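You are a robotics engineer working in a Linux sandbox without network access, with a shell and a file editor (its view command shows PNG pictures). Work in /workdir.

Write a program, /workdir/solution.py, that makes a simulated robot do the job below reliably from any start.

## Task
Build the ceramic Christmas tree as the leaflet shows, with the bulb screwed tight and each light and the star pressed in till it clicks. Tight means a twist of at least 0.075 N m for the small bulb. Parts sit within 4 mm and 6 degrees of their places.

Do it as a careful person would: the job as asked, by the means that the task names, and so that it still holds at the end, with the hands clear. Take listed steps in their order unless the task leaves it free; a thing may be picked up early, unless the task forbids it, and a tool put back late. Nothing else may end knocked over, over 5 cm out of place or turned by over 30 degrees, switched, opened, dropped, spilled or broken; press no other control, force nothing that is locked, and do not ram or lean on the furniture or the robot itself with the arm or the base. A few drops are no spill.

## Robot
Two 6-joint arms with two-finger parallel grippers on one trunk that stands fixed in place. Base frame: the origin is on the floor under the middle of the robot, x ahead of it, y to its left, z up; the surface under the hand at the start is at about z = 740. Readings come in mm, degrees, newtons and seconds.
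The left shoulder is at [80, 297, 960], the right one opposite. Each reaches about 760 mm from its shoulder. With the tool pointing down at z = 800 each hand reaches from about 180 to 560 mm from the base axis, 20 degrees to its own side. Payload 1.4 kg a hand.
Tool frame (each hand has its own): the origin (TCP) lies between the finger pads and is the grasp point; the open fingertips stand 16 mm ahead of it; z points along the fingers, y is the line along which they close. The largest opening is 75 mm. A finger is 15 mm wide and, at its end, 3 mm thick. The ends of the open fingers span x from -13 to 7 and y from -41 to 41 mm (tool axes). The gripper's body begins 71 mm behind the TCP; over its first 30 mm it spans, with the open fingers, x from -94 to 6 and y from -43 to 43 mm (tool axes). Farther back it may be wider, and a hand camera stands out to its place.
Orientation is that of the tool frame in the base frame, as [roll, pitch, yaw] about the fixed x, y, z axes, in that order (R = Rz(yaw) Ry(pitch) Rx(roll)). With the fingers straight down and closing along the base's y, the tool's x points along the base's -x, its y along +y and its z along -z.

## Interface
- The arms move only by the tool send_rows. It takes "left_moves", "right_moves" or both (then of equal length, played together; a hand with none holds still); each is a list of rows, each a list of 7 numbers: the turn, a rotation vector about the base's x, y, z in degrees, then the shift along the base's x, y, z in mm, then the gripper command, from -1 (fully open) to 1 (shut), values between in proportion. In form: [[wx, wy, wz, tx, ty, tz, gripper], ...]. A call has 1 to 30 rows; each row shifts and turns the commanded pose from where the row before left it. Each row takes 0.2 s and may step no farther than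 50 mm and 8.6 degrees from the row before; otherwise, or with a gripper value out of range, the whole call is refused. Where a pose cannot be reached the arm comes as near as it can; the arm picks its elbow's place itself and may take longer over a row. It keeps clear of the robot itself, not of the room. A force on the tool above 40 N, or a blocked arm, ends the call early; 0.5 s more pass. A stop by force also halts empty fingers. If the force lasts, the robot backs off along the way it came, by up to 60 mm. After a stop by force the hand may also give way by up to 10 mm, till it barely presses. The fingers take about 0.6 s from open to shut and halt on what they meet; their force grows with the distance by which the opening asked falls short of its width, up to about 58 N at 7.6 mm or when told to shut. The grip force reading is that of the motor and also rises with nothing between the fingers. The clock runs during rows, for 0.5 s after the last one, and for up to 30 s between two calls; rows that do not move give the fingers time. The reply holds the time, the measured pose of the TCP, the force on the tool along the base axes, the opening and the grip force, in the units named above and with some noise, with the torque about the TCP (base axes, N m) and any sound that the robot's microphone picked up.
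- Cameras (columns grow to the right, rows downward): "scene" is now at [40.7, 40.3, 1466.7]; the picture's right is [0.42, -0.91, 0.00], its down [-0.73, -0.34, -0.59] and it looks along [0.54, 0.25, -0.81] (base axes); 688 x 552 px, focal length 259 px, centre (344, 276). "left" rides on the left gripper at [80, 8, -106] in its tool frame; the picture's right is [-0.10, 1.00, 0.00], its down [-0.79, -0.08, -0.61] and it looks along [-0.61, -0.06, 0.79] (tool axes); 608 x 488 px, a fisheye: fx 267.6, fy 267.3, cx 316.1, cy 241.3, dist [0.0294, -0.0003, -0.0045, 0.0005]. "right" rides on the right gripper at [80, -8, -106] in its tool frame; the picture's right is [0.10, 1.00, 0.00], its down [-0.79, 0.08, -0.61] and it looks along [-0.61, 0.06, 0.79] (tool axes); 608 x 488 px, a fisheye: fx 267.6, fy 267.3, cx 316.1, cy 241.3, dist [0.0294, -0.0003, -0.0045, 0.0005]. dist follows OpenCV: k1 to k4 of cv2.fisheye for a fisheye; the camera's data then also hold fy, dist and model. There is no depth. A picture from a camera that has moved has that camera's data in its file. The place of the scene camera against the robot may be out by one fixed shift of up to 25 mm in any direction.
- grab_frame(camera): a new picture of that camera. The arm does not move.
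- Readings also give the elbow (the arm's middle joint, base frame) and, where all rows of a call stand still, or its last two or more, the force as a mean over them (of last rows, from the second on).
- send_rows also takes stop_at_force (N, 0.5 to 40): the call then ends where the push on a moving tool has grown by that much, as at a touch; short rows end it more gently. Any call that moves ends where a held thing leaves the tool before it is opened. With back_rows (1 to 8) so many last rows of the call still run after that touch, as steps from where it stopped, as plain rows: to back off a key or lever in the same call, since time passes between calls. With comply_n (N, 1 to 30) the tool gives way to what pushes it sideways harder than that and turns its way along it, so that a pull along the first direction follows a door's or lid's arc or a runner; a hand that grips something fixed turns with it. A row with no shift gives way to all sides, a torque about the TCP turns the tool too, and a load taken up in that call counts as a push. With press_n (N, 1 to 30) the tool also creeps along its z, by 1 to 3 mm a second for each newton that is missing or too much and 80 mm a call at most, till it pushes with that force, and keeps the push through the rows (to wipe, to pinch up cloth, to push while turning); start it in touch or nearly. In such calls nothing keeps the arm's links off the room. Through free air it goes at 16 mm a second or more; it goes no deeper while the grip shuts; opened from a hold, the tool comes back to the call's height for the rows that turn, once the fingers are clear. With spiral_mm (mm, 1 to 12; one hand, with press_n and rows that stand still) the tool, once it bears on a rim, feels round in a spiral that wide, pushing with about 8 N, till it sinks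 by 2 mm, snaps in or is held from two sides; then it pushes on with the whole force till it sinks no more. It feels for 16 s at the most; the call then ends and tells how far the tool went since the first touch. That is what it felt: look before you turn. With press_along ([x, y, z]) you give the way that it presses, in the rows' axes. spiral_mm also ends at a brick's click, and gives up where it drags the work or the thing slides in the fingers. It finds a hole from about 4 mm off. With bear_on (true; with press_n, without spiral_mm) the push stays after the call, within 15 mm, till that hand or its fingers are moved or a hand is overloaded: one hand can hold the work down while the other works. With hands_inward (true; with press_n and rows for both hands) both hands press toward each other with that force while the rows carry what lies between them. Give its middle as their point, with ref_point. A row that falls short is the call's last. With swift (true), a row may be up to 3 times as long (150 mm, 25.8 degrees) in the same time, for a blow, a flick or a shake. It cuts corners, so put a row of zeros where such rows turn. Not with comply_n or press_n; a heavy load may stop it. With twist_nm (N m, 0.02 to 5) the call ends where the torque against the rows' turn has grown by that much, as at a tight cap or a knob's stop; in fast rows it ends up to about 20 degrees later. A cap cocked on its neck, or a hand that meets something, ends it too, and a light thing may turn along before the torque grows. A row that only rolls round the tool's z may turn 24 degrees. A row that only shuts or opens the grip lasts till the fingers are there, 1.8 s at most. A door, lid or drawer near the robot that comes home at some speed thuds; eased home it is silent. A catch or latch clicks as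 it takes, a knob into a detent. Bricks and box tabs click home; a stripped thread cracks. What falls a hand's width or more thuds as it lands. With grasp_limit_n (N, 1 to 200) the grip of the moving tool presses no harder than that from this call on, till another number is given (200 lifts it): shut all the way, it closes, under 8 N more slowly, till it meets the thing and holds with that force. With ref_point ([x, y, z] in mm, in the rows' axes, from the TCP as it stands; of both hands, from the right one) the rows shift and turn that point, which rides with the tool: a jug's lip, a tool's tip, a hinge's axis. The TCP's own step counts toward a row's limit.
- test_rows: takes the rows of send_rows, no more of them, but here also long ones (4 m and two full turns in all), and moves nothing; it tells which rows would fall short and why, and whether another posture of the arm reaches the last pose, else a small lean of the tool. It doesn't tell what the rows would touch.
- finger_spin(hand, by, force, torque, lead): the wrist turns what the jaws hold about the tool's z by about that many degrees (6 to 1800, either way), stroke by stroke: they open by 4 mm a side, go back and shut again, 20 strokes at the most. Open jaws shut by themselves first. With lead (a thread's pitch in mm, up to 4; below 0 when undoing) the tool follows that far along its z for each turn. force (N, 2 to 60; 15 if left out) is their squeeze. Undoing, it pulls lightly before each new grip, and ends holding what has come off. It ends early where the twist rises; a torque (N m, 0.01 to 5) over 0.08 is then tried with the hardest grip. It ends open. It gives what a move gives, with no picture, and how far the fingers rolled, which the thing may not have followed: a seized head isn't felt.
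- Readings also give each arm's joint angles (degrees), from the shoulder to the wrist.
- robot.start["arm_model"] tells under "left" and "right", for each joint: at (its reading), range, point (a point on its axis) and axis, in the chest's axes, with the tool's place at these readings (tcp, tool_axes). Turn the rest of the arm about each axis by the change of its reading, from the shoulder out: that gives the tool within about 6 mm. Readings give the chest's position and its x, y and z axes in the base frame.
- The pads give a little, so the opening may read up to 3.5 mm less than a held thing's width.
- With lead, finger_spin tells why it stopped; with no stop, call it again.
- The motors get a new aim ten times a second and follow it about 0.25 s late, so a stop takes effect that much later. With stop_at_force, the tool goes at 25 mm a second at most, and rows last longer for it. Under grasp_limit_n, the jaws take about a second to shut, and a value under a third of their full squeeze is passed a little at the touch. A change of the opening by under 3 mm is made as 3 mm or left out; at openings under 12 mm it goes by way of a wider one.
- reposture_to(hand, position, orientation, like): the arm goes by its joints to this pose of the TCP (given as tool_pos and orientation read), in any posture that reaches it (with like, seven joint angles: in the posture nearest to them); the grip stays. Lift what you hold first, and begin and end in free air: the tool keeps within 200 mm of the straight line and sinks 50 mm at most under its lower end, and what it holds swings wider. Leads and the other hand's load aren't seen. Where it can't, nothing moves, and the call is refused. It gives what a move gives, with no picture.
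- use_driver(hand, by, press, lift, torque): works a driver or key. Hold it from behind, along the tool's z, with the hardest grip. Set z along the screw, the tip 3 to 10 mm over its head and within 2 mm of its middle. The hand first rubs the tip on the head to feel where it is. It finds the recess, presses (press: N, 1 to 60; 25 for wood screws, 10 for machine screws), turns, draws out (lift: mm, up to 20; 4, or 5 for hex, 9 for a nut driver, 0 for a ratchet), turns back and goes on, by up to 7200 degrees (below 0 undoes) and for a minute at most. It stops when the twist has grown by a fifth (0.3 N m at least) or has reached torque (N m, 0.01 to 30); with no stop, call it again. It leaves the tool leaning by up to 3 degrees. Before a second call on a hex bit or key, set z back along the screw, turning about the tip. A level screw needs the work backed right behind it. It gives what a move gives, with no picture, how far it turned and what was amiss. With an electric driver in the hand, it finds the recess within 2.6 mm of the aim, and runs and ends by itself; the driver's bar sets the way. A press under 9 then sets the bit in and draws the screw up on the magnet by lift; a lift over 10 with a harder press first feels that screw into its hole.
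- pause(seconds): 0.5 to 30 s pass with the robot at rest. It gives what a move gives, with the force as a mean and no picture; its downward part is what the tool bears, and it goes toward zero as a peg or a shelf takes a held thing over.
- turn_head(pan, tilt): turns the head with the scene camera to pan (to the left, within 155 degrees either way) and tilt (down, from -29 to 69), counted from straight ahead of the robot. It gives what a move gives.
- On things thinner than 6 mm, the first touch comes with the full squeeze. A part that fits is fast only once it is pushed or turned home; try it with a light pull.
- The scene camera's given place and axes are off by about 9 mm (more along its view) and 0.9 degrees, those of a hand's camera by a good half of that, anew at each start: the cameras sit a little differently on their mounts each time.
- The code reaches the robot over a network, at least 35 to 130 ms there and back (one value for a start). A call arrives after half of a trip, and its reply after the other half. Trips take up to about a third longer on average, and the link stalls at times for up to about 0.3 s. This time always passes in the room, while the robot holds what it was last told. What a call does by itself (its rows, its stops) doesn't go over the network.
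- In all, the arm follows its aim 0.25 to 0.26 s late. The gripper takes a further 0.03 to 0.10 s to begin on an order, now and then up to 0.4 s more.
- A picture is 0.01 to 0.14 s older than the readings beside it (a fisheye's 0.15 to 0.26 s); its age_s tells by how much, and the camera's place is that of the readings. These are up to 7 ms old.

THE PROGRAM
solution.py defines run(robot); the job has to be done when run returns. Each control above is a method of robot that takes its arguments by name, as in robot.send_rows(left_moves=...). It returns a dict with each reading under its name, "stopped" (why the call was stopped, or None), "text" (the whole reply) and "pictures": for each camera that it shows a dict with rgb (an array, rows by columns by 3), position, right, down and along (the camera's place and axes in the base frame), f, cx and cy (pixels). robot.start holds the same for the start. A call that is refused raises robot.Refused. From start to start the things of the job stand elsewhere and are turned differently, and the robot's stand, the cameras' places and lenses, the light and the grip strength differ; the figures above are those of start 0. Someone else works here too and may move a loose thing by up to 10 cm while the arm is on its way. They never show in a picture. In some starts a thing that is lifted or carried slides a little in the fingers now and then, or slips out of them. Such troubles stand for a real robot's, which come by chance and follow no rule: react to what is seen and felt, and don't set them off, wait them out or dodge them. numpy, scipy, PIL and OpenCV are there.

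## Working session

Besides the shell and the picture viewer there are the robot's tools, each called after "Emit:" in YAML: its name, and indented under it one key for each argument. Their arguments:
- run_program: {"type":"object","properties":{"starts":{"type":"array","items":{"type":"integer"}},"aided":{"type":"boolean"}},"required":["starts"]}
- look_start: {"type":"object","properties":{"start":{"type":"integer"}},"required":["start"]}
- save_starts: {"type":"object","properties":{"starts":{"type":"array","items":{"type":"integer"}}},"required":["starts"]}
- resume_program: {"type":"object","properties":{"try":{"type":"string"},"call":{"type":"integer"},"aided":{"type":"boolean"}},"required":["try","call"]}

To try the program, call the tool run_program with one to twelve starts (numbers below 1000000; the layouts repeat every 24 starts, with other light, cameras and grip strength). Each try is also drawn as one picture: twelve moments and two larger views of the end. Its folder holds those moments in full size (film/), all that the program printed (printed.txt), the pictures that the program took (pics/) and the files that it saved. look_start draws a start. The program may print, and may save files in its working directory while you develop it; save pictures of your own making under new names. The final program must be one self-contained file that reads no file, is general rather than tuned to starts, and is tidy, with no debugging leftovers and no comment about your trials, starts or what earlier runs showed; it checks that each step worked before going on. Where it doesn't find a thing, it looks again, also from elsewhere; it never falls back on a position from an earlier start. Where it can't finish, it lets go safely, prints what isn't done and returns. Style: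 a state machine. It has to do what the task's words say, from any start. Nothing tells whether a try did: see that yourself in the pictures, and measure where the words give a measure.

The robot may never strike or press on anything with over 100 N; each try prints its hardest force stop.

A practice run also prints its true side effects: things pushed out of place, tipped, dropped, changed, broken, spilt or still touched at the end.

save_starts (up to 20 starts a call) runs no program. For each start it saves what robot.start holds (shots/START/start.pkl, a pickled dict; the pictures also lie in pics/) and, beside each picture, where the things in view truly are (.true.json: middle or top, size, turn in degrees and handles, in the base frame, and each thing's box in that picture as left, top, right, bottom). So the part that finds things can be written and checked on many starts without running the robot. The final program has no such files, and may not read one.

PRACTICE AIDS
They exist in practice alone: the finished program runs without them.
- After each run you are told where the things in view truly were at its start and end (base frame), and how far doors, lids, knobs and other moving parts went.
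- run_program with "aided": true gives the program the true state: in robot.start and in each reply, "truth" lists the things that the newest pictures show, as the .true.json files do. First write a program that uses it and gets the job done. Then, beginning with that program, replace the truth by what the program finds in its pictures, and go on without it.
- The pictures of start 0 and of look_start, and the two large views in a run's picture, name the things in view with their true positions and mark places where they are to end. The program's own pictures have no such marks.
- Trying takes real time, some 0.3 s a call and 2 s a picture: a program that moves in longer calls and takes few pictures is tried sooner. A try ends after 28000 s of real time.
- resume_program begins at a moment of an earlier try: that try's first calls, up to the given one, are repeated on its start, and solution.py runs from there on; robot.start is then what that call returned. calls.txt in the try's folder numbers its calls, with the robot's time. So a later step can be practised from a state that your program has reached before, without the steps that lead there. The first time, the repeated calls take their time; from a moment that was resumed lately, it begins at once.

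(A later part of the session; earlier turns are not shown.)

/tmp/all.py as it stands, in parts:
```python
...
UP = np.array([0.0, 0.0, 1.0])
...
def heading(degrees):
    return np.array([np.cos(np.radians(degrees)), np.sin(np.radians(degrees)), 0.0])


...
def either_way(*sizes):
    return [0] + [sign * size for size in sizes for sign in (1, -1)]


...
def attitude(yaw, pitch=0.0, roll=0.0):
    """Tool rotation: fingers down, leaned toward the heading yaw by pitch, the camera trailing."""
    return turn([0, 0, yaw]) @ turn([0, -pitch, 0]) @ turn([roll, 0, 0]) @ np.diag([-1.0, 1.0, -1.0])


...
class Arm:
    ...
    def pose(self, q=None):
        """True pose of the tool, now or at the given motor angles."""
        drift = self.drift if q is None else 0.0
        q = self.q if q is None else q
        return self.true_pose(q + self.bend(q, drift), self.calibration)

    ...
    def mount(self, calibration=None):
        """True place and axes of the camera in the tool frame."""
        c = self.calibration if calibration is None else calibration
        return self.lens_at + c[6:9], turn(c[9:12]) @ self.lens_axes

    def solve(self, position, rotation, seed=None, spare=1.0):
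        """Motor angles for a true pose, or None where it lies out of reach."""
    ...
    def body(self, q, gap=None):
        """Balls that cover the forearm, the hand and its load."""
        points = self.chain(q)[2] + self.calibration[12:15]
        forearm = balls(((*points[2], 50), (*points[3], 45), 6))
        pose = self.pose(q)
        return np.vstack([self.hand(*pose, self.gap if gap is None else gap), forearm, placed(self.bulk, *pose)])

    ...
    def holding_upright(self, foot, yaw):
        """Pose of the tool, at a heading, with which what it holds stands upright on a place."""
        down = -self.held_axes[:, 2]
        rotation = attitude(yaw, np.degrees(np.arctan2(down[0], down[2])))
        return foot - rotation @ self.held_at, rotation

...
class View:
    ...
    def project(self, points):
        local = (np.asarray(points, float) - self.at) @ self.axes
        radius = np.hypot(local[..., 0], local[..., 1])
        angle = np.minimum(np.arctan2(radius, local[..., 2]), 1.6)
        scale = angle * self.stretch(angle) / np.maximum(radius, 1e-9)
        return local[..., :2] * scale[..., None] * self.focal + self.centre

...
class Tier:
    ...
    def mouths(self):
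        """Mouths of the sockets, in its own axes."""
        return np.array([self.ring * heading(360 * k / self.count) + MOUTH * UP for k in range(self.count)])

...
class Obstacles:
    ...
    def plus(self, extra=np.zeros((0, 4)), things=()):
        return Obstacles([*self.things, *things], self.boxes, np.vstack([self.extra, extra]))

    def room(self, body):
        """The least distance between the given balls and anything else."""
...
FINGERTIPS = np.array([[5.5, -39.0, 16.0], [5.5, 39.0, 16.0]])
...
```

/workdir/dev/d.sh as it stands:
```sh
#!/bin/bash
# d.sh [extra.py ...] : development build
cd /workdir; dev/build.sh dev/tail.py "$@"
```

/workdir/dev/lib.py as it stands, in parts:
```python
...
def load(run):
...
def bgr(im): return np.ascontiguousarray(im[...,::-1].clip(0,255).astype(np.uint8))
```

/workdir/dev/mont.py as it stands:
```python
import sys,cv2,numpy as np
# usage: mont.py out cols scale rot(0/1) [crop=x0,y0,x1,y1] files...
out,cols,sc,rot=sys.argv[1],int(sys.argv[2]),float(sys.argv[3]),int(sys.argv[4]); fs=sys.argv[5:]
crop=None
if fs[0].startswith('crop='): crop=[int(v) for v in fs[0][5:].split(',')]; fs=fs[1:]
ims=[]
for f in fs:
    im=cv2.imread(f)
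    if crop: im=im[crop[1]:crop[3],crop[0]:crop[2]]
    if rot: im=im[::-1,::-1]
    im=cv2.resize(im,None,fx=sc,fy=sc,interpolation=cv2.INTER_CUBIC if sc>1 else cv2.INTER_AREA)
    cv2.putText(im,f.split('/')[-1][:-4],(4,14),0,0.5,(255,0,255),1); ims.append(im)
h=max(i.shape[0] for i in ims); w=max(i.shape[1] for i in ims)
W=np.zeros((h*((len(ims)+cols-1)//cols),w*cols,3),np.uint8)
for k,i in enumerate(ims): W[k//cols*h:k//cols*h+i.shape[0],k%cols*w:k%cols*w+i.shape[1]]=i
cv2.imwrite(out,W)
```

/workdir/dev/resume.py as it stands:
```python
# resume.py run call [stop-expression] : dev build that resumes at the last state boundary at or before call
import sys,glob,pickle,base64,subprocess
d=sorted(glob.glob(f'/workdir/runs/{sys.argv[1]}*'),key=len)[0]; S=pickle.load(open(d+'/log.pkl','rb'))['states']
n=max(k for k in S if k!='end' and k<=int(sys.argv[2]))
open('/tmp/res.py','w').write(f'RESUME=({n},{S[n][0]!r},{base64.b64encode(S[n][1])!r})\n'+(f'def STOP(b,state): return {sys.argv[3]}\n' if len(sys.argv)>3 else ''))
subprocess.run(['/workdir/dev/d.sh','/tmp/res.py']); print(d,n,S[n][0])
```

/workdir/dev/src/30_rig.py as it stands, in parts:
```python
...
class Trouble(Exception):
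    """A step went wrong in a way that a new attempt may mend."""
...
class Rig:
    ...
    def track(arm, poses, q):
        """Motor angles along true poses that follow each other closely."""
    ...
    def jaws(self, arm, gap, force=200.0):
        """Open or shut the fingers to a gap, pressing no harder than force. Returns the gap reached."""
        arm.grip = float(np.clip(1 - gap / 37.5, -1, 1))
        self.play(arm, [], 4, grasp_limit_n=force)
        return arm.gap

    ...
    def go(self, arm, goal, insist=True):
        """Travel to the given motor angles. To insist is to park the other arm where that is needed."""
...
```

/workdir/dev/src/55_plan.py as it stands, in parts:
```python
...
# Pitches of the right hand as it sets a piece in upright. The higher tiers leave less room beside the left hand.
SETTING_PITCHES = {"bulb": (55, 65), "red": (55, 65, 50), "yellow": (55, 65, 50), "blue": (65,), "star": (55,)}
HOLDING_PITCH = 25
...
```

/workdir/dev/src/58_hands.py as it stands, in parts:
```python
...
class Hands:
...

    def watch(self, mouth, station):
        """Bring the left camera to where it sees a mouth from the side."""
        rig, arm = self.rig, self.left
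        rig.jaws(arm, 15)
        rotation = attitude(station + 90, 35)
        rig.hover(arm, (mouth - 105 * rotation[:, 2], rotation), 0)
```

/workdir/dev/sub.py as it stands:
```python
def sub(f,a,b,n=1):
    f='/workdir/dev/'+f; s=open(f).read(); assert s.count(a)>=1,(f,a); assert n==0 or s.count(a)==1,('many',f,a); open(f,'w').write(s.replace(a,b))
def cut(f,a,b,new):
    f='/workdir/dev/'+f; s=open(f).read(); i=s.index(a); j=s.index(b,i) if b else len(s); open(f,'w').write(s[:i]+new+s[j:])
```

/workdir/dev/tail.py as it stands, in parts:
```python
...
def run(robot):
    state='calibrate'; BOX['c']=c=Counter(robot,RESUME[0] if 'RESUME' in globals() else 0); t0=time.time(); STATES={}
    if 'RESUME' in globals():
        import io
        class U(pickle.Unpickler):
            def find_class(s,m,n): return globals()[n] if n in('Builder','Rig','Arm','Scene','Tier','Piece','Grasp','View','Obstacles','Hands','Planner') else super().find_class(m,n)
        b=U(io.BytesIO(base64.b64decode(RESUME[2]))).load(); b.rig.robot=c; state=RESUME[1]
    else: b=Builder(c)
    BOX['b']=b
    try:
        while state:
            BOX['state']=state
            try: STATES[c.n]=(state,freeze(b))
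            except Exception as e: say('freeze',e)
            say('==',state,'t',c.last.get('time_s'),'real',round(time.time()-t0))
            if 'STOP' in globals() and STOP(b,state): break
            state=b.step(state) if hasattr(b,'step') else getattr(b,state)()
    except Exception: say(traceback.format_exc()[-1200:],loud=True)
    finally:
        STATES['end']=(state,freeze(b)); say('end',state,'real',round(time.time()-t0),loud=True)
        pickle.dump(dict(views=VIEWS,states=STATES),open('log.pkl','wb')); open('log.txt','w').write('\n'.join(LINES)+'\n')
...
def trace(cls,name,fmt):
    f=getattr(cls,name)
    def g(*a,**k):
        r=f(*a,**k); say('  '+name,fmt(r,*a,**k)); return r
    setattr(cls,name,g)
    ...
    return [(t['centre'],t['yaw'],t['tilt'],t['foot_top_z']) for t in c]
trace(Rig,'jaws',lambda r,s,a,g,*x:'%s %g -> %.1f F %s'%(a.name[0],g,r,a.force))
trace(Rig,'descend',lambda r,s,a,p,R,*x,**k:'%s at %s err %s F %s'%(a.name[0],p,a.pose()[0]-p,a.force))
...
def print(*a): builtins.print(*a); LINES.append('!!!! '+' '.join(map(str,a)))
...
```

View /tmp/m.png

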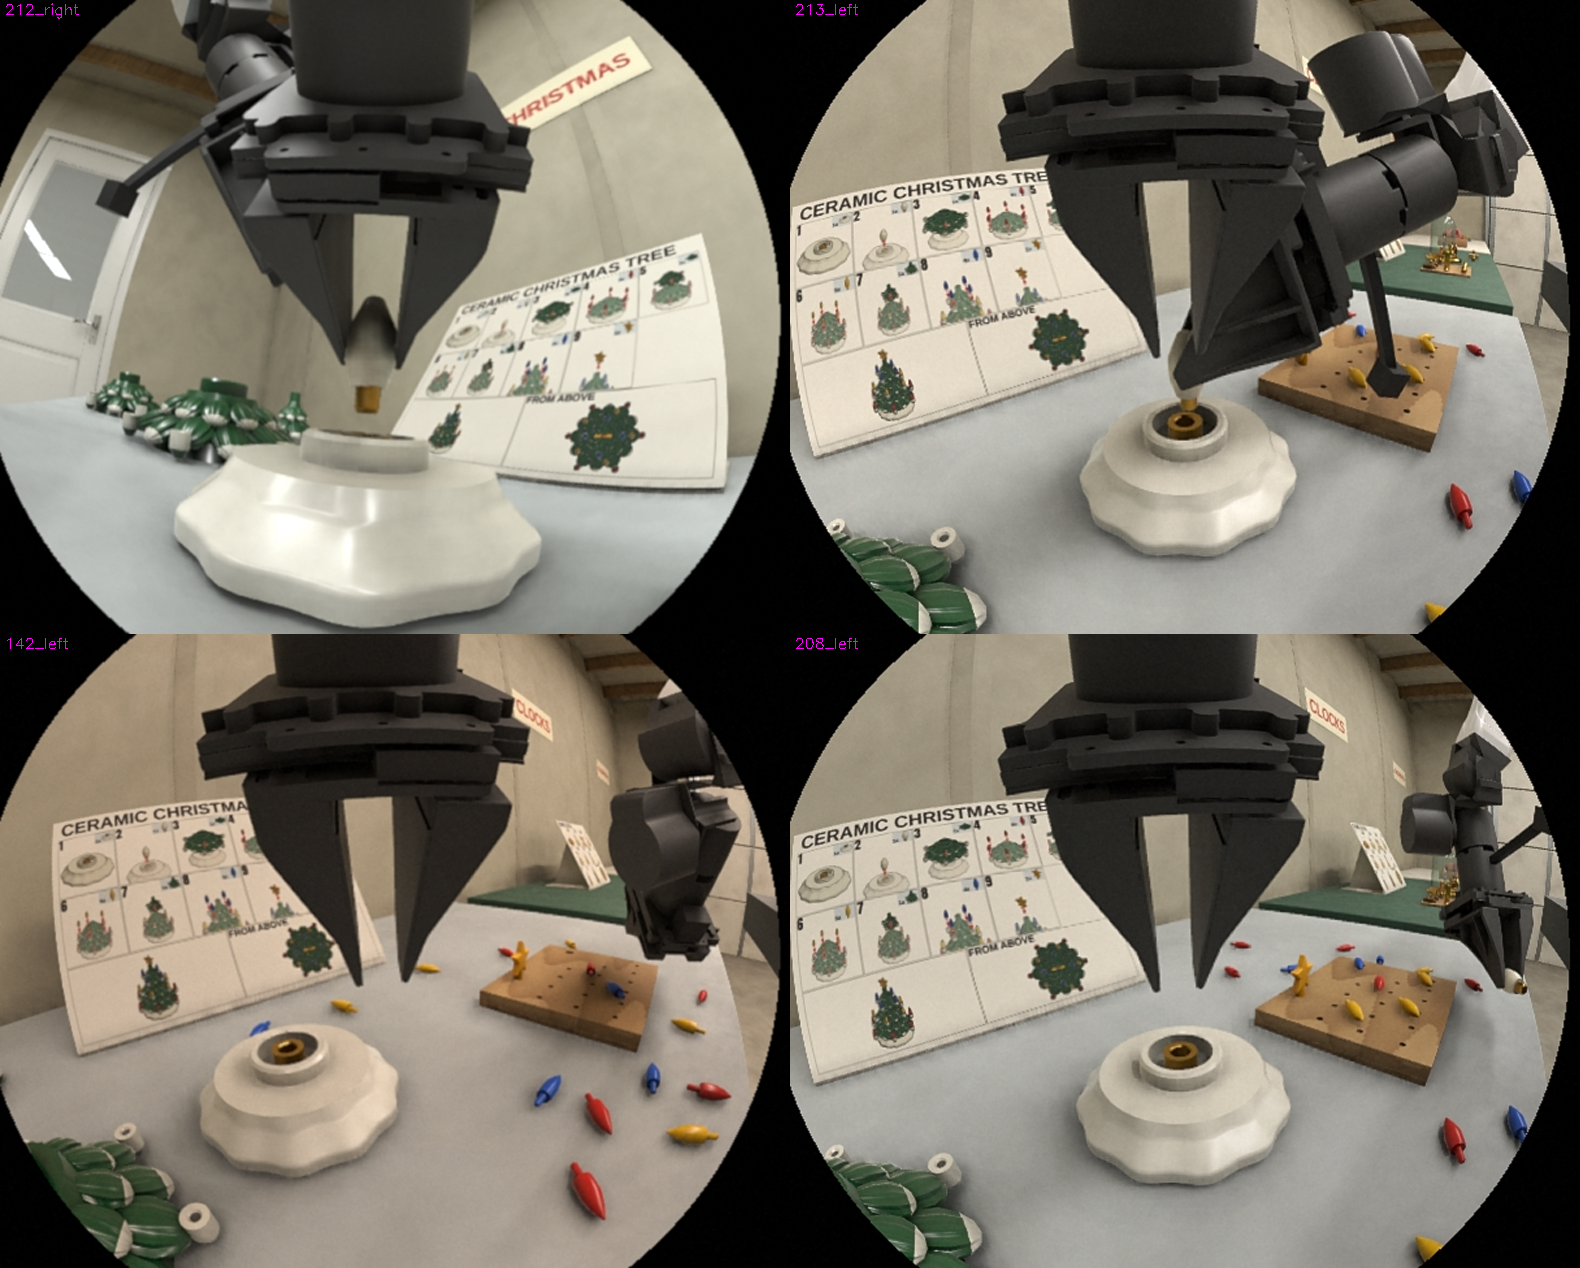

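```bash
cd /workdir; grep -v "TEXT" runs/029_start0/log.txt | cut -c1-230 | grep -B3 -A3 '!!!! clear'; cd dev; cat > t.py <<'E'
from sub import *
sub('src/55_plan.py','"bulb": (55, 65),','"bulb": (55,),')
E
python3 t.py; python3 resume.py 029_start0 153 "len(b.scene.tiers[0].filled)>=2"
```

```text
  90  take red light [405.3 125.2 745.9] left 24 10 28.7
  91   jaws l 50 -> 49.7 F [-0.2  0.9 -0.8]
  93   again red light True [386.2 153.6 745.9] d [-19.1  28.4   0. ] yaw -168.4 -12.8 [([360.0, 177.0, 746.0], -97.0, 90, [738.0, 754.0])]
!!!! clear: the red light lies elsewhere
  93 == choose t None real 273
  93 == plan t None real 273
  93 == clear t None real 274
  93  take red light [386.2 153.6 745.9] left 12 10 28.7
  95   again red light True [373.9 172.7 745.9] d [-12.3  19.1   0. ] yaw 172.1 340.4 [([360.0, 177.0, 746.0], -97.0, 90, [738.0, 754.0])]
!!!! clear: the red light lies otherwise
  95 == choose t None real 279
  95 == plan t None real 279
  95 == clear t None real 280
/workdir/runs/029_start0 153 set_bulb
```

Emit:
resume_program:
  try: "029_start0"
  call: 153
  aided: true

```text
start 0: the program ran to its end; ended at 388 s after 45 calls; force stops 0; side effects: tree bulb is still touched; picture: runs/030_start0/film.png
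truly, at the start (base frame, mm): tree base middle [464.0, 243.0, 763.0], turned -87.0 degrees; large tree tier middle [435.0, 441.0, 776.0], turned -180.0 degrees; middle tree tier middle [317.0, 671.0, 773.0], turned 151.0 degrees; small tree tier middle [595.0, 642.0, 781.0], turned -55.0 degrees; small bulb middle [274.0, -16.0, 751.0], turned -138.0 degrees; red peg light middle [292.0, -171.0, 746.0], turned -46.0 degrees; red peg light middle [588.0, -11.0, 746.0], turned -21.0 degrees; red peg light middle [282.0, 133.0, 746.0], turned -61.0 degrees; red peg light middle [391.0, 132.0, 746.0], turned -155.0 degrees; red peg light middle [507.0, -215.0, 746.0], turned 58.0 degrees; yellow peg light middle [264.0, 220.0, 746.0], turned -22.0 degrees; yellow peg light middle [577.0, 218.0, 746.0], turned -156.0 degrees; yellow peg light middle [478.0, 112.0, 746.0], turned 149.0 degrees; yellow peg light middle [368.0, -179.0, 746.0], turned 52.0 degrees; yellow peg light middle [543.0, 124.0, 746.0], turned -164.0 degrees; blue peg light middle [340.0, 228.0, 746.0], turned -150.0 degrees
truly, at the end (base frame, mm): tree base middle [453.0, 206.0, 763.0], turned -92.0 degrees; large tree tier middle [435.0, 441.0, 776.0], turned -180.0 degrees; middle tree tier middle [317.0, 671.0, 773.0], turned 151.0 degrees; small tree tier middle [595.0, 642.0, 781.0], turned -55.0 degrees; small bulb middle [455.0, 213.0, 817.0], turned -139.0 degrees; red peg light middle [292.0, -171.0, 746.0], turned -46.0 degrees; red peg light middle [282.0, 133.0, 746.0], turned -61.0 degrees; red peg light middle [401.0, -47.0, 765.0], turned -164.0 degrees; red peg light middle [507.0, -215.0, 746.0], turned 58.0 degrees; yellow peg light middle [264.0, 220.0, 746.0], turned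 -22.0 degrees; yellow peg light middle [355.0, -3.0, 765.0], turned -135.0 degrees; yellow peg light middle [354.0, -92.0, 765.0], turned -146.0 degrees; yellow peg light middle [368.0, -179.0, 746.0], turned 52.0 degrees; yellow peg light middle [400.0, 37.0, 765.0], turned 44.0 degrees; blue peg light middle [443.0, -96.0, 765.0], turned -152.0 degrees; blue peg light middle [235.0, 97.0, 746.0], turned -69.0 degrees
set_bulb: the bulb does not come to rest over its place
 198 Traceback (most recent call last):
  File "solution.py", line 1962, in run
    state=b.step(state) if hasattr(b,'step') else getattr(b,state)()
          ~~~~~~^^^^^^^
  File "solution.py", line 1670, in step
    following = getattr(self, state)()
  File "solution.py", line 1911, in recover
    raise RuntimeError("recover")
RuntimeError: recover

 198 end recover real 118
```

```bash
cd /workdir; grep -v "TEXT" runs/030_start0/log.txt | cut -c1-260 | tail -32; ls runs/030_start0/pics | tail -5;  python3 dev/mont.py /tmp/m.png 2 3 1 crop=190,130,450,330 $(ls runs/030_start0/pics/*.png | sort -t/ -k4 -n | tail -4)
```

```text
 169   jaws r 39 -> 38.4 F [-2.9  0.4 -0.7]
 170   descend r at [ 542.2 -159.1  756.7] err [0.1 1.6 2.2] F [-1.1  1.   1.3]
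 171   jaws r 0 -> 20.4 F [ 1.3 -0.4  2.6]
 173   jaws l 15 -> 14.9 F [ 0.8  0.2 -0.3]
 175   again base True [467.6 199.1 782. ] d [ 1.3 -1.2  0. ] yaw -5.4 0.0 [([453.0, 206.0, 763.0], -92.0, 0, [740.0, 787.0])]
 178   descend r at [462.4 192.9 830.3] err [ 2.1 -5.9 -1.5] F [ 0.9 -2.1  0.9]
 180   offset miss [-4.   6.9 -7.6] mouth [464.8 198.7 786.9]  g [-0.2 -0.2 -1.9] 1.00 | g [-0.1 -1.3  1.3] 0.66 | g [-1.8  1.1 -0.5] 1.00 | g [-0.2 -2.8  2.6] 1.00
 181   descend r at [460.3 193.3 826. ] err [ 5.1 -3.3  1.2] F [ 2.3 -4.2  1.5]
 183   offset miss [-6.3  3.9 -6.2] mouth [464.  198.9 787. ]  g [-0.2 -0.2 -1.8] 1.00 | g [ 0.1 -1.6  1.9] 0.69 | g [-0.7  0.4  0. ] 1.00 | g [ 1.5 -1.9  3.5] 1.00
 184   descend r at [459.5 193.6 826. ] err [ 3.1 -3.2  0.1] F [ 2.  -3.1  0.4]
 186   offset miss [-4.4  3.5 -5.1] mouth [463.5 200.  786.9]  g [-0.2 -0.2 -1.7] 1.00 | g [-1.   0.9 -2.2] 0.80 | g [-0.9  0.6  0.1] 1.00 | g [ 2.  -1.3  3.6] 0.86
 187   descend r at [458.3 193.7 826. ] err [ 2.9 -3.1 -0.5] F [ 3.4 -5.4  0.6]
 189   offset miss [-7.  -1.3 -3.5] mouth [463.3 200.7 787. ]  g [-0.1 -0.2 -1.6] 1.00 | g [ 0.2  8.4 -8.8] 0.63 | g [-0.4  0.3  0.1] 1.00 | g [ 2.5 -1.7  4.5] 0.91
 190   descend r at [454.3 189.2 827. ] err [-1.7  1.3 -0.3] F [ 4.  -2.9 -0.4]
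 192   offset miss [ 7.1  4.3 -5.8] mouth [464.7 201.  786.6]  g [-0.2 -0.2 -1.8] 1.00 | g [-1.2  1.2 -2.6] 0.92 | g [ 0.8 -0.6 -0.1] 1.00 | g [ 3.  -1.1  4.4] 0.88
 193   descend r at [459.6 194.7 825.8] err [-1.5  2.5  0.8] F [ 1.2 -4.4  1.5]
 195   offset miss [ 4.6  4.4 -6.8] mouth [462.9 200.6 787.2]  g [-0.1 -0.2 -1.7] 1.00 | g [-9.1 -3.4 -6.9] 0.64 | g [-1.1  0.8  0.3] 1.00 | g [ 1.3 -3.3  4.7] 0.90
 196   descend r at [462.7 201.9 824.9] err [-1.3 -0.6 -0.5] F [ 0.4 -7.5  1.3]
 198   offset miss [-2.2 -6.1 -3.6] mouth [462.6 199.  787.1]  g [-0.2 -0.2 -1.7] 0.98 | g [-0.8 -3.1  2.2] 0.67 | g [ 0.5 -0.5 -0.4] 1.00 | g [ 1.5 -3.3  5. ] 1.00
!!!! set_bulb: the bulb does not come to rest over its place
 198 == recover t None real 118
 198 Traceback (most recent call last):
  File "solution.py", line 1962, in run
    state=b.step(state) if hasattr(b,'step') else getattr(b,state)()
          ~~~~~~^^^^^^^
  File "solution.py", line 1670, in step
    following = getattr(self, state)()
  File "solution.py", line 1911, in recover
    raise RuntimeError("recover")
RuntimeError: recover

 198 end recover real 118
230_left.png
232_right.json
232_right.png
233_left.json
233_left.png
```

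View /tmp/m.png

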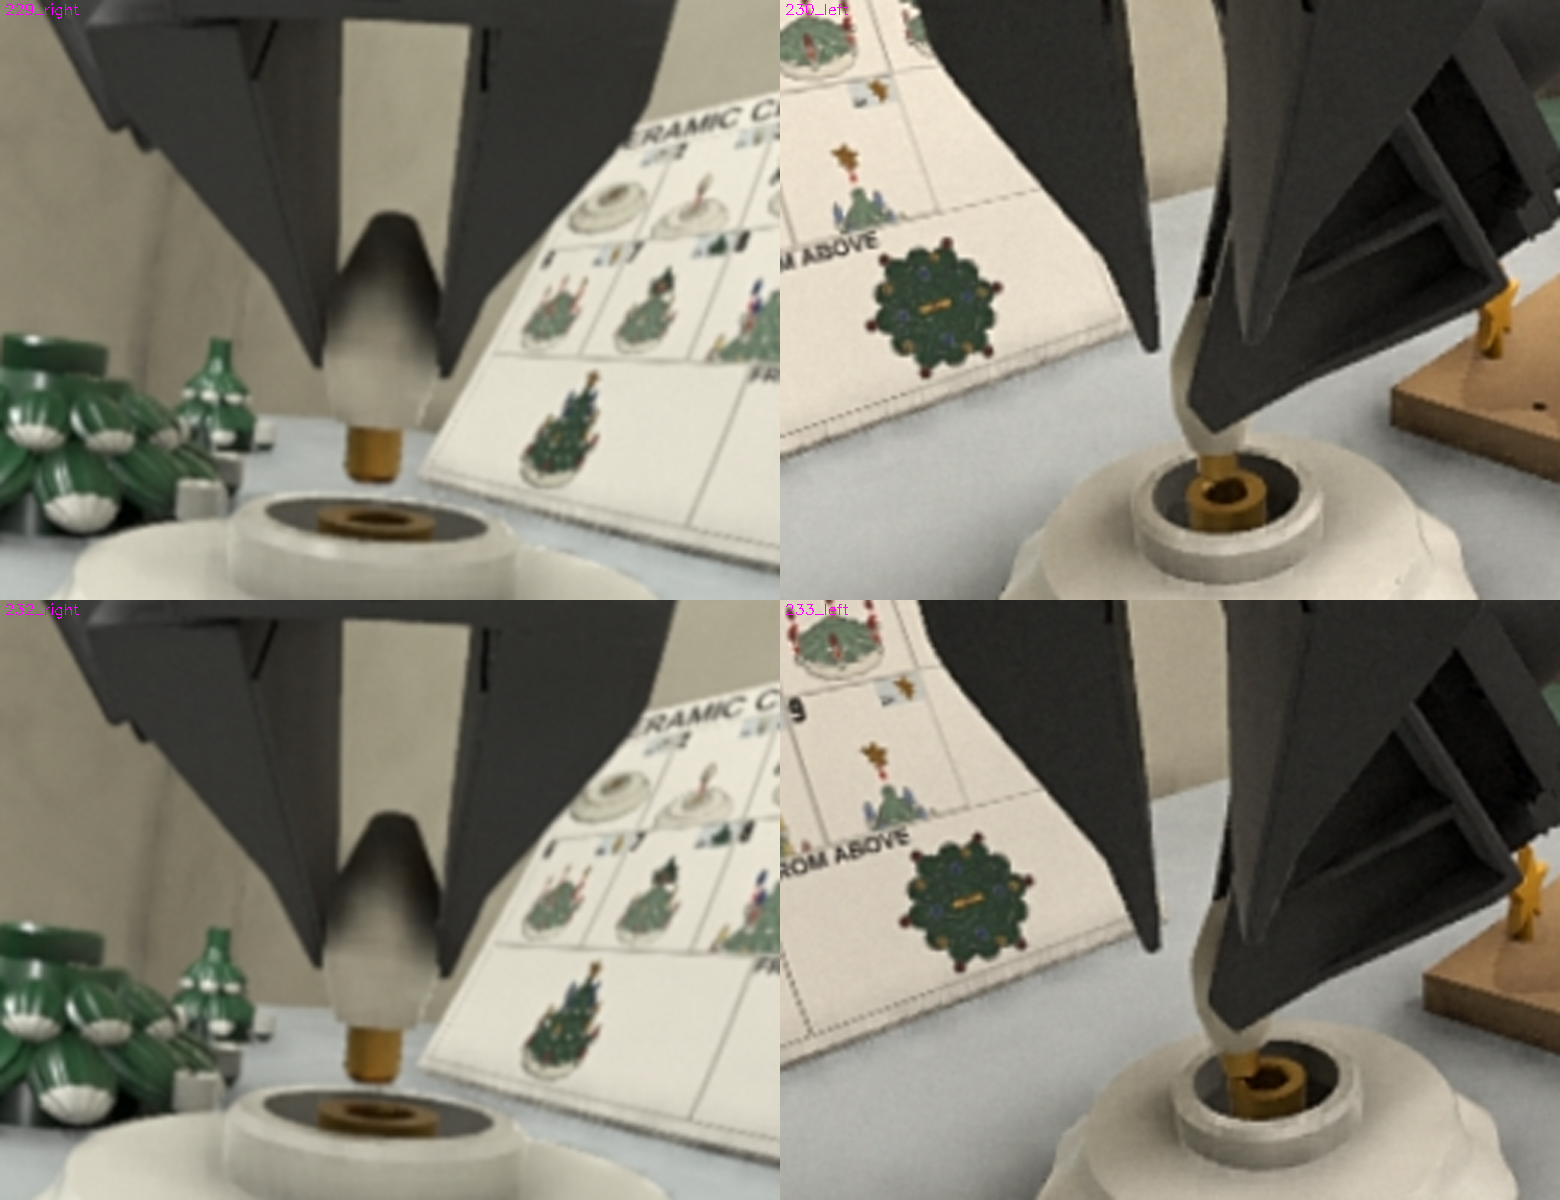

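```bash
cd /workdir/dev; cat > t.py <<'E'
from sub import *
cut('src/58_hands.py','    def watch(self',None,'''    def watch(self, mouth, station):
        """Bring the left camera to where it sees a mouth from the side, clear of the right hand over that mouth."""
        rig, arm, right = self.rig, self.left, self.right
        poses = [right.holding_upright(mouth + rise * UP, station + 180) for rise in (30, 0)]
        taken = np.vstack([right.body(q) for q in rig.track(right, poses, right.home)])
        obstacles = self.scene.obstacles(right.held).plus(taken)
        rig.jaws(arm, 75)
        for distance, side, pitch in itertools.product((225, 250, 275), either_way(15, 30), (50, 40, 30, 20)):
            rotation = attitude(station + 90 + side, pitch)
            camera = mouth - distance * heading(station + 90 + side) + 0.36 * distance * UP
            q = arm.solve(camera - rotation @ arm.mount()[0], rotation, spare=3)
            if q is not None and obstacles.room(arm.body(q)) > 18:
                return rig.go(arm, q)
        raise Trouble("the left camera finds no place to watch from")
''')
E
python3 t.py; python3 resume.py 029_start0 153 "len(b.scene.tiers[0].filled)>=2"
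```

```text
/workdir/runs/029_start0 153 set_bulb
```

Emit:
resume_program:
  try: "029_start0"
  call: 153
  aided: true

```text
start 0: the program ran to its end; ended at 541 s after 70 calls; force stops 0; side effects: none; picture: runs/031_start0/film.png
truly, at the start (base frame, mm): tree base middle [464.0, 243.0, 763.0], turned -87.0 degrees; large tree tier middle [435.0, 441.0, 776.0], turned -180.0 degrees; middle tree tier middle [317.0, 671.0, 773.0], turned 151.0 degrees; small tree tier middle [595.0, 642.0, 781.0], turned -55.0 degrees; small bulb middle [274.0, -16.0, 751.0], turned -138.0 degrees; red peg light middle [292.0, -171.0, 746.0], turned -46.0 degrees; red peg light middle [588.0, -11.0, 746.0], turned -21.0 degrees; red peg light middle [282.0, 133.0, 746.0], turned -61.0 degrees; red peg light middle [391.0, 132.0, 746.0], turned -155.0 degrees; red peg light middle [507.0, -215.0, 746.0], turned 58.0 degrees; yellow peg light middle [264.0, 220.0, 746.0], turned -22.0 degrees; yellow peg light middle [577.0, 218.0, 746.0], turned -156.0 degrees; yellow peg light middle [478.0, 112.0, 746.0], turned 149.0 degrees; yellow peg light middle [368.0, -179.0, 746.0], turned 52.0 degrees; yellow peg light middle [543.0, 124.0, 746.0], turned -164.0 degrees; blue peg light middle [340.0, 228.0, 746.0], turned -150.0 degrees
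truly, at the end (base frame, mm): tree base middle [455.0, 204.0, 763.0], turned -93.0 degrees; large tree tier middle [433.0, 441.0, 776.0], turned -178.0 degrees; middle tree tier middle [317.0, 671.0, 773.0], turned 151.0 degrees; small tree tier middle [595.0, 642.0, 781.0], turned -55.0 degrees; small bulb middle [455.0, 204.0, 802.0], turned -104.0 degrees; red peg light middle [292.0, -171.0, 746.0], turned -46.0 degrees; red peg light middle [588.0, -11.0, 746.0], turned -21.0 degrees; red peg light middle [658.0, -122.0, 746.0], turned -170.0 degrees; red peg light middle [282.0, 133.0, 746.0], turned -61.0 degrees; red peg light middle [401.0, -47.0, 765.0], turned -164.0 degrees; red peg light middle [507.0, -215.0, 746.0], turned 58.0 degrees; yellow peg light middle [264.0, 220.0, 746.0], turned -22.0 degrees; yellow peg light middle [355.0, -3.0, 765.0], turned -135.0 degrees; yellow peg light middle [354.0, -92.0, 765.0], turned -146.0 degrees; yellow peg light middle [368.0, -179.0, 746.0], turned 52.0 degrees; yellow peg light middle [400.0, 37.0, 765.0], turned 44.0 degrees
stack: the left arm was stopped: stopped in row 6 (left hand): the held thing left the tool; the commanded pose is now the measured one
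 223 Traceback (most recent call last):
  File "solution.py", line 1970, in run
    state=b.step(state) if hasattr(b,'step') else getattr(b,state)()
          ~~~~~~^^^^^^^
  File "solution.py", line 1678, in step
    following = getattr(self, state)()
  File "solution.py", line 1919, in recover
    raise RuntimeError("recover")
RuntimeError: recover

 223 end recover real 300
```

```bash
cd /workdir; cat runs/031_start0/log.txt | cut -c1-280 | tail -62 | head -52
```

```text
 157   jaws r 39 -> 39.4 F [0.8 0.3 0.5]
 158   descend r at [285.1 -22.  757.1] err [-0.3 -0.   1.1] F [-0.7 -0.2  0.5]
 159   jaws r 0 -> 20.4 F [-0.1  1.1  5.8]
 162   descend r at [ 540.  -150.8  758.1] err [-1.6  0.8  0.8] F [-1.5 -0.5  0.5]
 163   jaws r 39 -> 38.4 F [-1.9 -1.1 -0.2]
 164  take bulb [ 540. -150.  751.] right -88 -35 39.0
 165   jaws r 50 -> 49.4 F [-0.2 -0.6 -0.5]
 168   again bulb True [ 534.  -151.6  751. ] d [-6.  -1.6  0. ] yaw -85.6 2.1 [([525.0, -141.0, 751.0], -167.0, 94, [734.0, 768.0])]
 169   jaws r 39 -> 38.4 F [-2.   0.4  0.8]
 170   descend r at [ 534.7 -160.7  756.7] err [-0.   1.9  1.7] F [-2.6 -0.6  1. ]
 171   jaws r 0 -> 20.4 F [-0.7  1.6 -0.8]
 173   jaws l 75 -> 74.6 F [ 0.5 -0.2 -0.8]
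 175   again base True [468.8 198.5 782. ] d [ 2.5 -1.8  0. ] yaw -5.4 0.0 [([453.0, 206.0, 763.0], -92.0, 0, [740.0, 787.0])]
 177   descend r at [464.2 193.2 829.9] err [-3.4 -0.2  0.4] F [ 0.5 -0.4  2.1]
 179   offset miss [ 3.  -0.3 -9.2] mouth [468.7 198.3 786.3]  g [-0.1 -0.5 -2.6] 0.98 | g [-0.1  1.  -2.4] 1.00 | g [-0.  -0.2 -0.7] 1.00 | g [-0.3 -0.1 -0.4] 0.52
 180   descend r at [463.6 192.5 826. ] err [ 0.1 -0.9 -0.3] F [0.4 0.1 1.1]
 182   offset miss [-0.4  1.1 -4.8] mouth [468.8 198.8 786.4]  g [-0.  -0.4 -2.4] 1.00 | g [-0.5  1.9 -4.8] 0.85 | g [-0.2  0.2  0.2] 1.00 | g [ 3.  -1.8  9.6] 0.65
 183   descend r at [463.4 192.7 825.9] err [0.6 0.5 1. ] F [0.7 0.2 0.4]
 185   offset miss [-1.1 -0.1 -5.5] mouth [468.  198.7 786.8]  g [-0.  -0.4 -2.5] 1.00 | g [-0.1  0.9 -1.9] 0.97 | g [-0.4  0.4  0.3] 1.00 | g [-0.2 -0.7  0.8] 0.54
 186   descend r at [462.9 193.  826.4] err [ 0.9 -0.7 -0.6] F [0.2 0.  1.4]
 188   offset miss [-0.3  0.9 -4.5] mouth [468.5 198.7 786.7]  g [-0.1 -0.4 -2.5] 1.00 | g [-0.9  1.4 -4.9] 0.88 | g [ 0.3 -0.2 -0.1] 1.00 | g [ 2.6 -1.7  8.5] 0.66
 189   descend r at [463.5 193.  826.3] err [ 0.1 -0.2  0.5] F [0.2 0.1 0.4]
 191   offset miss [-0.8 -0.4 -5.4] mouth [468.1 198.5 786.8]  g [-0.  -0.4 -2.4] 1.00 | g [ 0.1  1.3 -2.2] 1.00 | g [-0.2  0.1  0. ] 1.00 | g [ 2.3 -2.4  9.2] 0.63
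 192   descend r at [462.8 192.4 826.4] err [ 0.6 -0.1 -0.7] F [ 0.  -0.5  0.2]
 194   offset miss [ 0.  -0.1 -4.4] mouth [468.7 198.3 786.8]  g [-0.  -0.4 -2.3] 1.00 | g [-0.5  1.8 -4.6] 0.94 | g [ 0.5 -0.3  0. ] 1.00 | g [ 2.6 -1.7  8.6] 0.67
 195   sink r 7.4 at [468.2 197.8 786.8] F [-1.7 -1.3  1.2]
 196   press r 2 at [466.6 198.3 786.9] F [3.6 3.9 0.2]
 197   press r 3 at [466.3 198.5 786.8] F [ 3.   3.2 -1.2]
 198   press r 0 at [465.9 199.8 788.5] F [ 2.3  1.4 -0.2]
 199   jaws r 40 -> 40.6 F [ 0.  -0.6 -0.7]
 200 == tighten t 389.9 real 116
 203   jaws l 50 -> 49.7 F [-0.1 -1.  -0.6]
 205   again base True [466.4 201.  782. ] d [-2.4  2.5  0. ] yaw -5.4 0.0 [([453.0, 206.0, 763.0], -92.0, 0, [740.0, 787.0])]
 206   descend l at [466.4 201.  820. ] err [ 0.8 -1.5 -1.5] F [-0.8  0.1  0.6]
 207   jaws l 0 -> 20.9 F [ 0.3 -0.2  0.2]
 208    TEXT fingers rolled: 720.0 | strokes: 6
 209    TEXT fingers rolled: 408.0 | strokes: 5 | stopped: the twist at the wrist rose to the torque asked for
 210    TEXT fingers rolled: 0.0 | strokes: 2 | stopped: the twist at the wrist rose to the torque asked for
 211    TEXT fingers rolled: 0.0 | strokes: 2 | stopped: the twist at the wrist rose to the torque asked for
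 212   jaws l 50 -> 49.9 F [-0.5  0.9  0.2]
 215   reset l [-0.1 -0.2  0.2  0.3 -0.2 -0.1]
 215 == choose t 526.5 real 280
 215 == stack t 526.5 real 280
 216   jaws l 75 -> 74.9 F [-0.6 -0.4 -0.6]
 218   again base True [468.5 197.6 782. ] d [ 2.1 -3.4  0. ] yaw -5.4 0.0 [([455.0, 204.0, 763.0], -93.0, 0, [740.0, 787.0])]
 218  take large tier [452.6 435.8 805.7] left 19 20 75
 220   again large tier True [451.9 435.8 806.3] d [-0.8  0.   0.6] yaw -0.7 0.2 [([435.0, 441.0, 776.0], -180.0, 0, [740.0, 812.0])]
 221   descend l at [448.6 434.7 815.7] err [ 0.9  0.6 -1. ] F [ 0.5 -0.3  1.1]
 222   jaws l 0 -> 48.2 F [-1.  -1.9  4.4]
!!!! stack: the left arm was stopped: stopped in row 6 (left hand): the held thing left the tool; the commanded pose is now the measured one
 223 == recover t 540.6 real 300
 223 Traceback (most recent call last):
```

View /workdir/runs/031_start0/film.png

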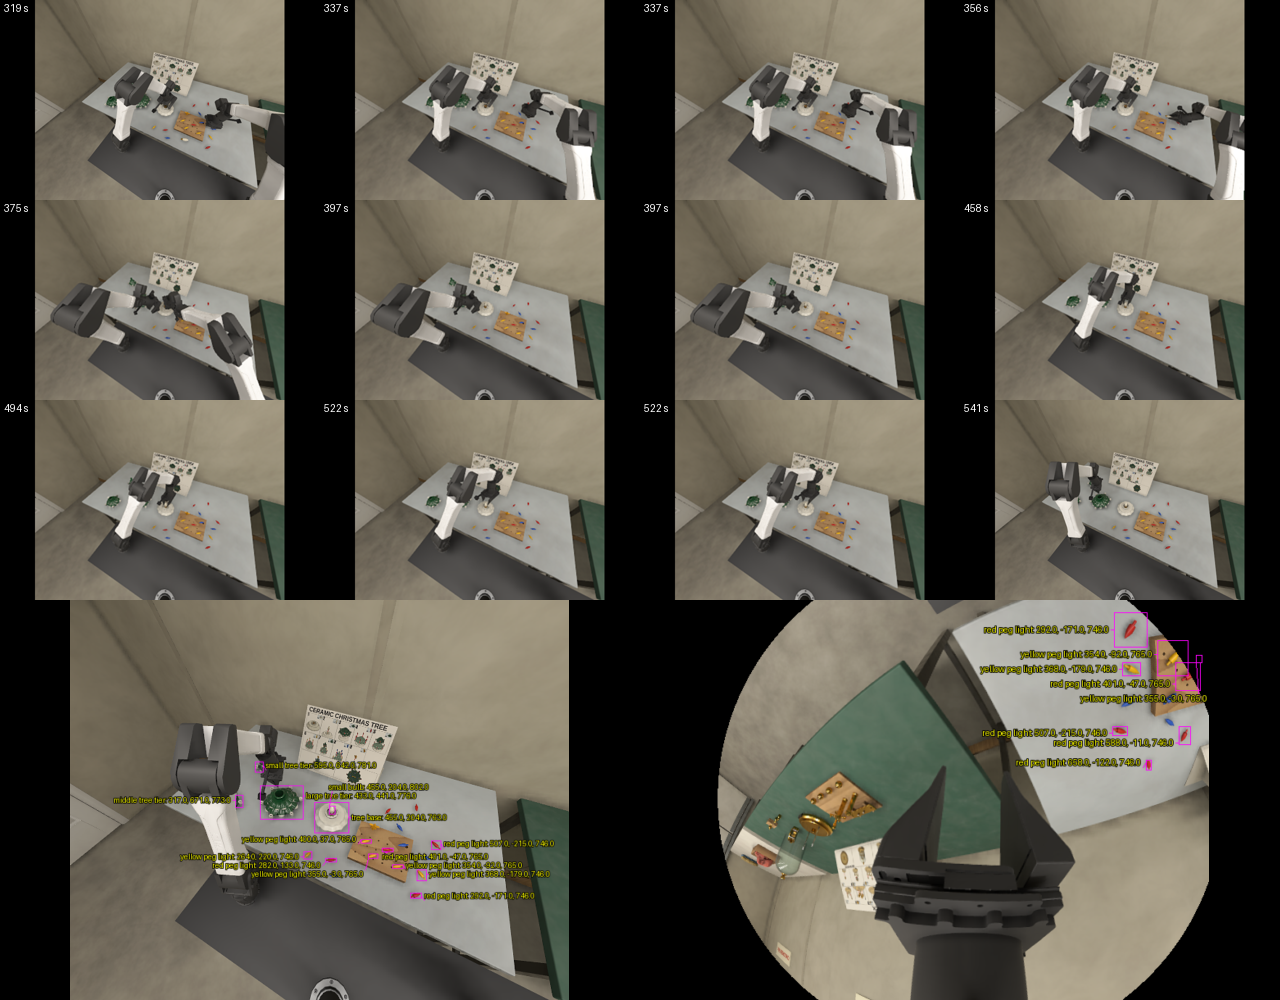

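```bash
cd /workdir; ls runs/031_start0/film runs/031_start0/pics | tail -24; tail -8 runs/031_start0/calls.txt | cut -c1-400; grep -n "gap\|grasp" dev/ex/e*.py | grep -i "tier\|collar" | head
```

```text
217_left.json
217_left.png
220_right.json
220_right.png
221_left.json
221_left.png
223_right.json
223_right.png
224_left.json
224_left.png
226_right.json
226_right.png
227_left.json
227_left.png
229_right.json
229_right.png
230_left.json
230_left.png
242_left.json
242_left.png
258_left.json
258_left.png
260_left.json
260_left.png
216 527.6 s send_rows
217 530.9 s send_rows
218 531.0 s grab_frame
219 534.2 s send_rows
220 534.3 s grab_frame
221 536.9 s send_rows
222 538.8 s send_rows
223 540.6 s send_rows
```

```bash
cd /workdir/dev; cat > t.py <<'E'
from lib import *
b,V,S=load('031_start0')
v=V[len(V)-1]; t=b.scene.tiers[0]
im=bgr(v.rgb); s=3; im=cv2.resize(im,None,fx=s,fy=s,interpolation=cv2.INTER_CUBIC)
def dots(P,c):
    for p in v.project(P): cv2.circle(im,tuple(((p+.5)*s).astype(int)),1,c,-1)
for z in (72,59): dots([t.foot+z*UP+25*heading(a) for a in range(0,360,6)],(255,0,255))
dots(t.foot+t.mouths()@t.axes.T,(0,0,255))
dots(v.tool_at+FINGERTIPS@v.tool_axes.T,(0,255,255))
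print(t.foot,b.left.gap,b.left.pose()[0])
cv2.imwrite('/tmp/m.png',im[::-1,::-1][150:1200,300:1500])
E
python3 t.py; ls ../runs/031_start0/film
```

```text
[451.88 435.77 739.34] 0.0 [456.07 438.45 863.21]
00_319s.png
01_337s.png
02_337s.png
03_356s.png
04_375s.png
05_397s.png
06_397s.png
07_458s.png
08_494s.png
09_522s.png
10_522s.png
11_541s.png
```

View /tmp/m.png

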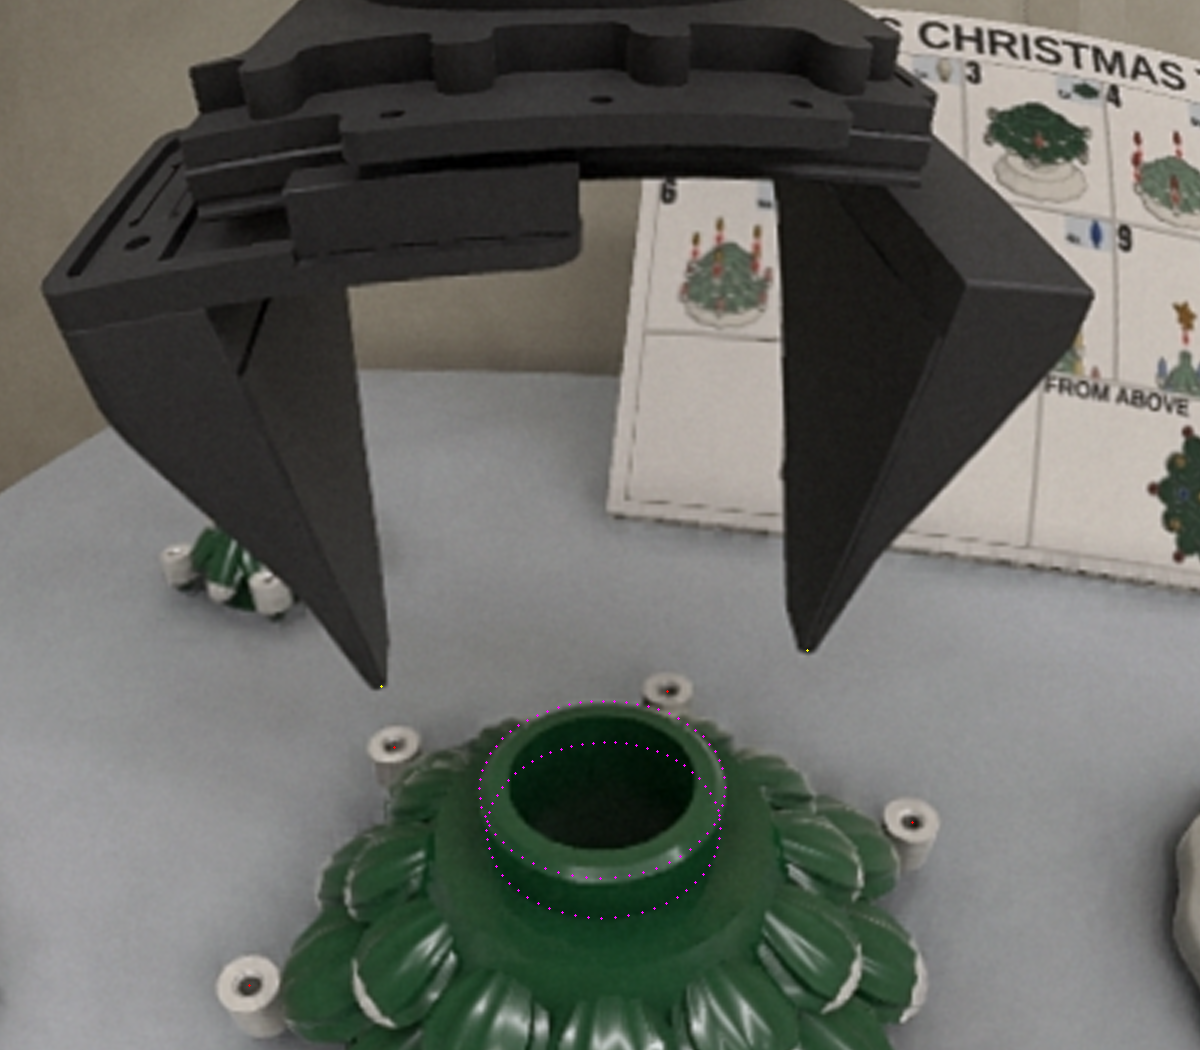

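```bash
cd /workdir/dev; cat > t.py <<'E'
from sub import *
sub('tail.py',"""'%s %g -> %.1f F %s'%(a.name[0],g,r,a.force))""","""'%s %g -> %.1f (%.0f N) F %s'%(a.name[0],g,r,BOX['c'].last[a.name+'_finger_force'],a.force))
trace(Hands,'lift',lambda r,s,a,*x:'%s gap %.1f F %s'%(a.name[0],a.gap,a.force))""")
sub('tail.py',"traceback.format_exc()[-1200:]","traceback.format_exc()[-900:].replace('^','').replace('~','')")
E
python3 t.py; python3 resume.py 031_start0 215 "len(b.scene.tiers[0].filled)>=2"
```

```text
/workdir/runs/031_start0 215 stack
```

Emit:
resume_program:
  try: "031_start0"
  call: 215
  aided: true

```text
start 0: the program ran to its end; ended at 615 s after 64 calls; force stops 0; side effects: tree large is still touched; tree red4 is still touched; picture: runs/032_start0/film.png
truly, at the start (base frame, mm): tree base middle [464.0, 243.0, 763.0], turned -87.0 degrees; large tree tier middle [435.0, 441.0, 776.0], turned -180.0 degrees; middle tree tier middle [317.0, 671.0, 773.0], turned 151.0 degrees; small tree tier middle [595.0, 642.0, 781.0], turned -55.0 degrees; small bulb middle [274.0, -16.0, 751.0], turned -138.0 degrees; red peg light middle [292.0, -171.0, 746.0], turned -46.0 degrees; red peg light middle [588.0, -11.0, 746.0], turned -21.0 degrees; red peg light middle [282.0, 133.0, 746.0], turned -61.0 degrees; red peg light middle [391.0, 132.0, 746.0], turned -155.0 degrees; red peg light middle [507.0, -215.0, 746.0], turned 58.0 degrees; yellow peg light middle [264.0, 220.0, 746.0], turned -22.0 degrees; yellow peg light middle [577.0, 218.0, 746.0], turned -156.0 degrees; yellow peg light middle [478.0, 112.0, 746.0], turned 149.0 degrees; yellow peg light middle [368.0, -179.0, 746.0], turned 52.0 degrees; yellow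 peg light middle [543.0, 124.0, 746.0], turned -164.0 degrees; blue peg light middle [340.0, 228.0, 746.0], turned -150.0 degrees
truly, at the end (base frame, mm): tree base middle [454.0, 203.0, 763.0], turned -90.0 degrees; large tree tier middle [455.0, 203.0, 811.0], turned 113.0 degrees; middle tree tier middle [317.0, 671.0, 773.0], turned 151.0 degrees; red peg light middle [292.0, -171.0, 746.0], turned -46.0 degrees; red peg light middle [588.0, -11.0, 746.0], turned -21.0 degrees; red peg light middle [282.0, 133.0, 746.0], turned -61.0 degrees; red peg light middle [398.0, 128.0, 814.0], turned 165.0 degrees; red peg light middle [507.0, -215.0, 746.0], turned 58.0 degrees; yellow peg light middle [264.0, 220.0, 746.0], turned -22.0 degrees; yellow peg light middle [355.0, -3.0, 765.0], turned -135.0 degrees; yellow peg light middle [355.0, -93.0, 765.0], turned -146.0 degrees; yellow peg light middle [401.0, 36.0, 765.0], turned 44.0 degrees; blue peg light middle [527.0, -73.0, 746.0], turned -132.0 degrees; blue peg light middle [235.0, 97.0, 746.0], turned -69.0 degrees; star middle [467.0, 26.0, 776.0], turned -90.0 degrees; peg block middle [402.0, -26.0, 749.0], turned -90.0 degrees
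light: the right arm was stopped: stopped in row 3 (right hand): the arm was blocked; the commanded pose is now the measured one
 279 Traceback (most recent call last):
  File "solution.py", line 1970, in run
    state=b.step(state) if hasattr(b,'step') else getattr(b,state)()
          
  File "solution.py", line 1678, in step
    following = getattr(self, state)()
  File "solution.py", line 1919, in recover
    raise RuntimeError("recover")
RuntimeError: recover

 279 end recover real 238
```

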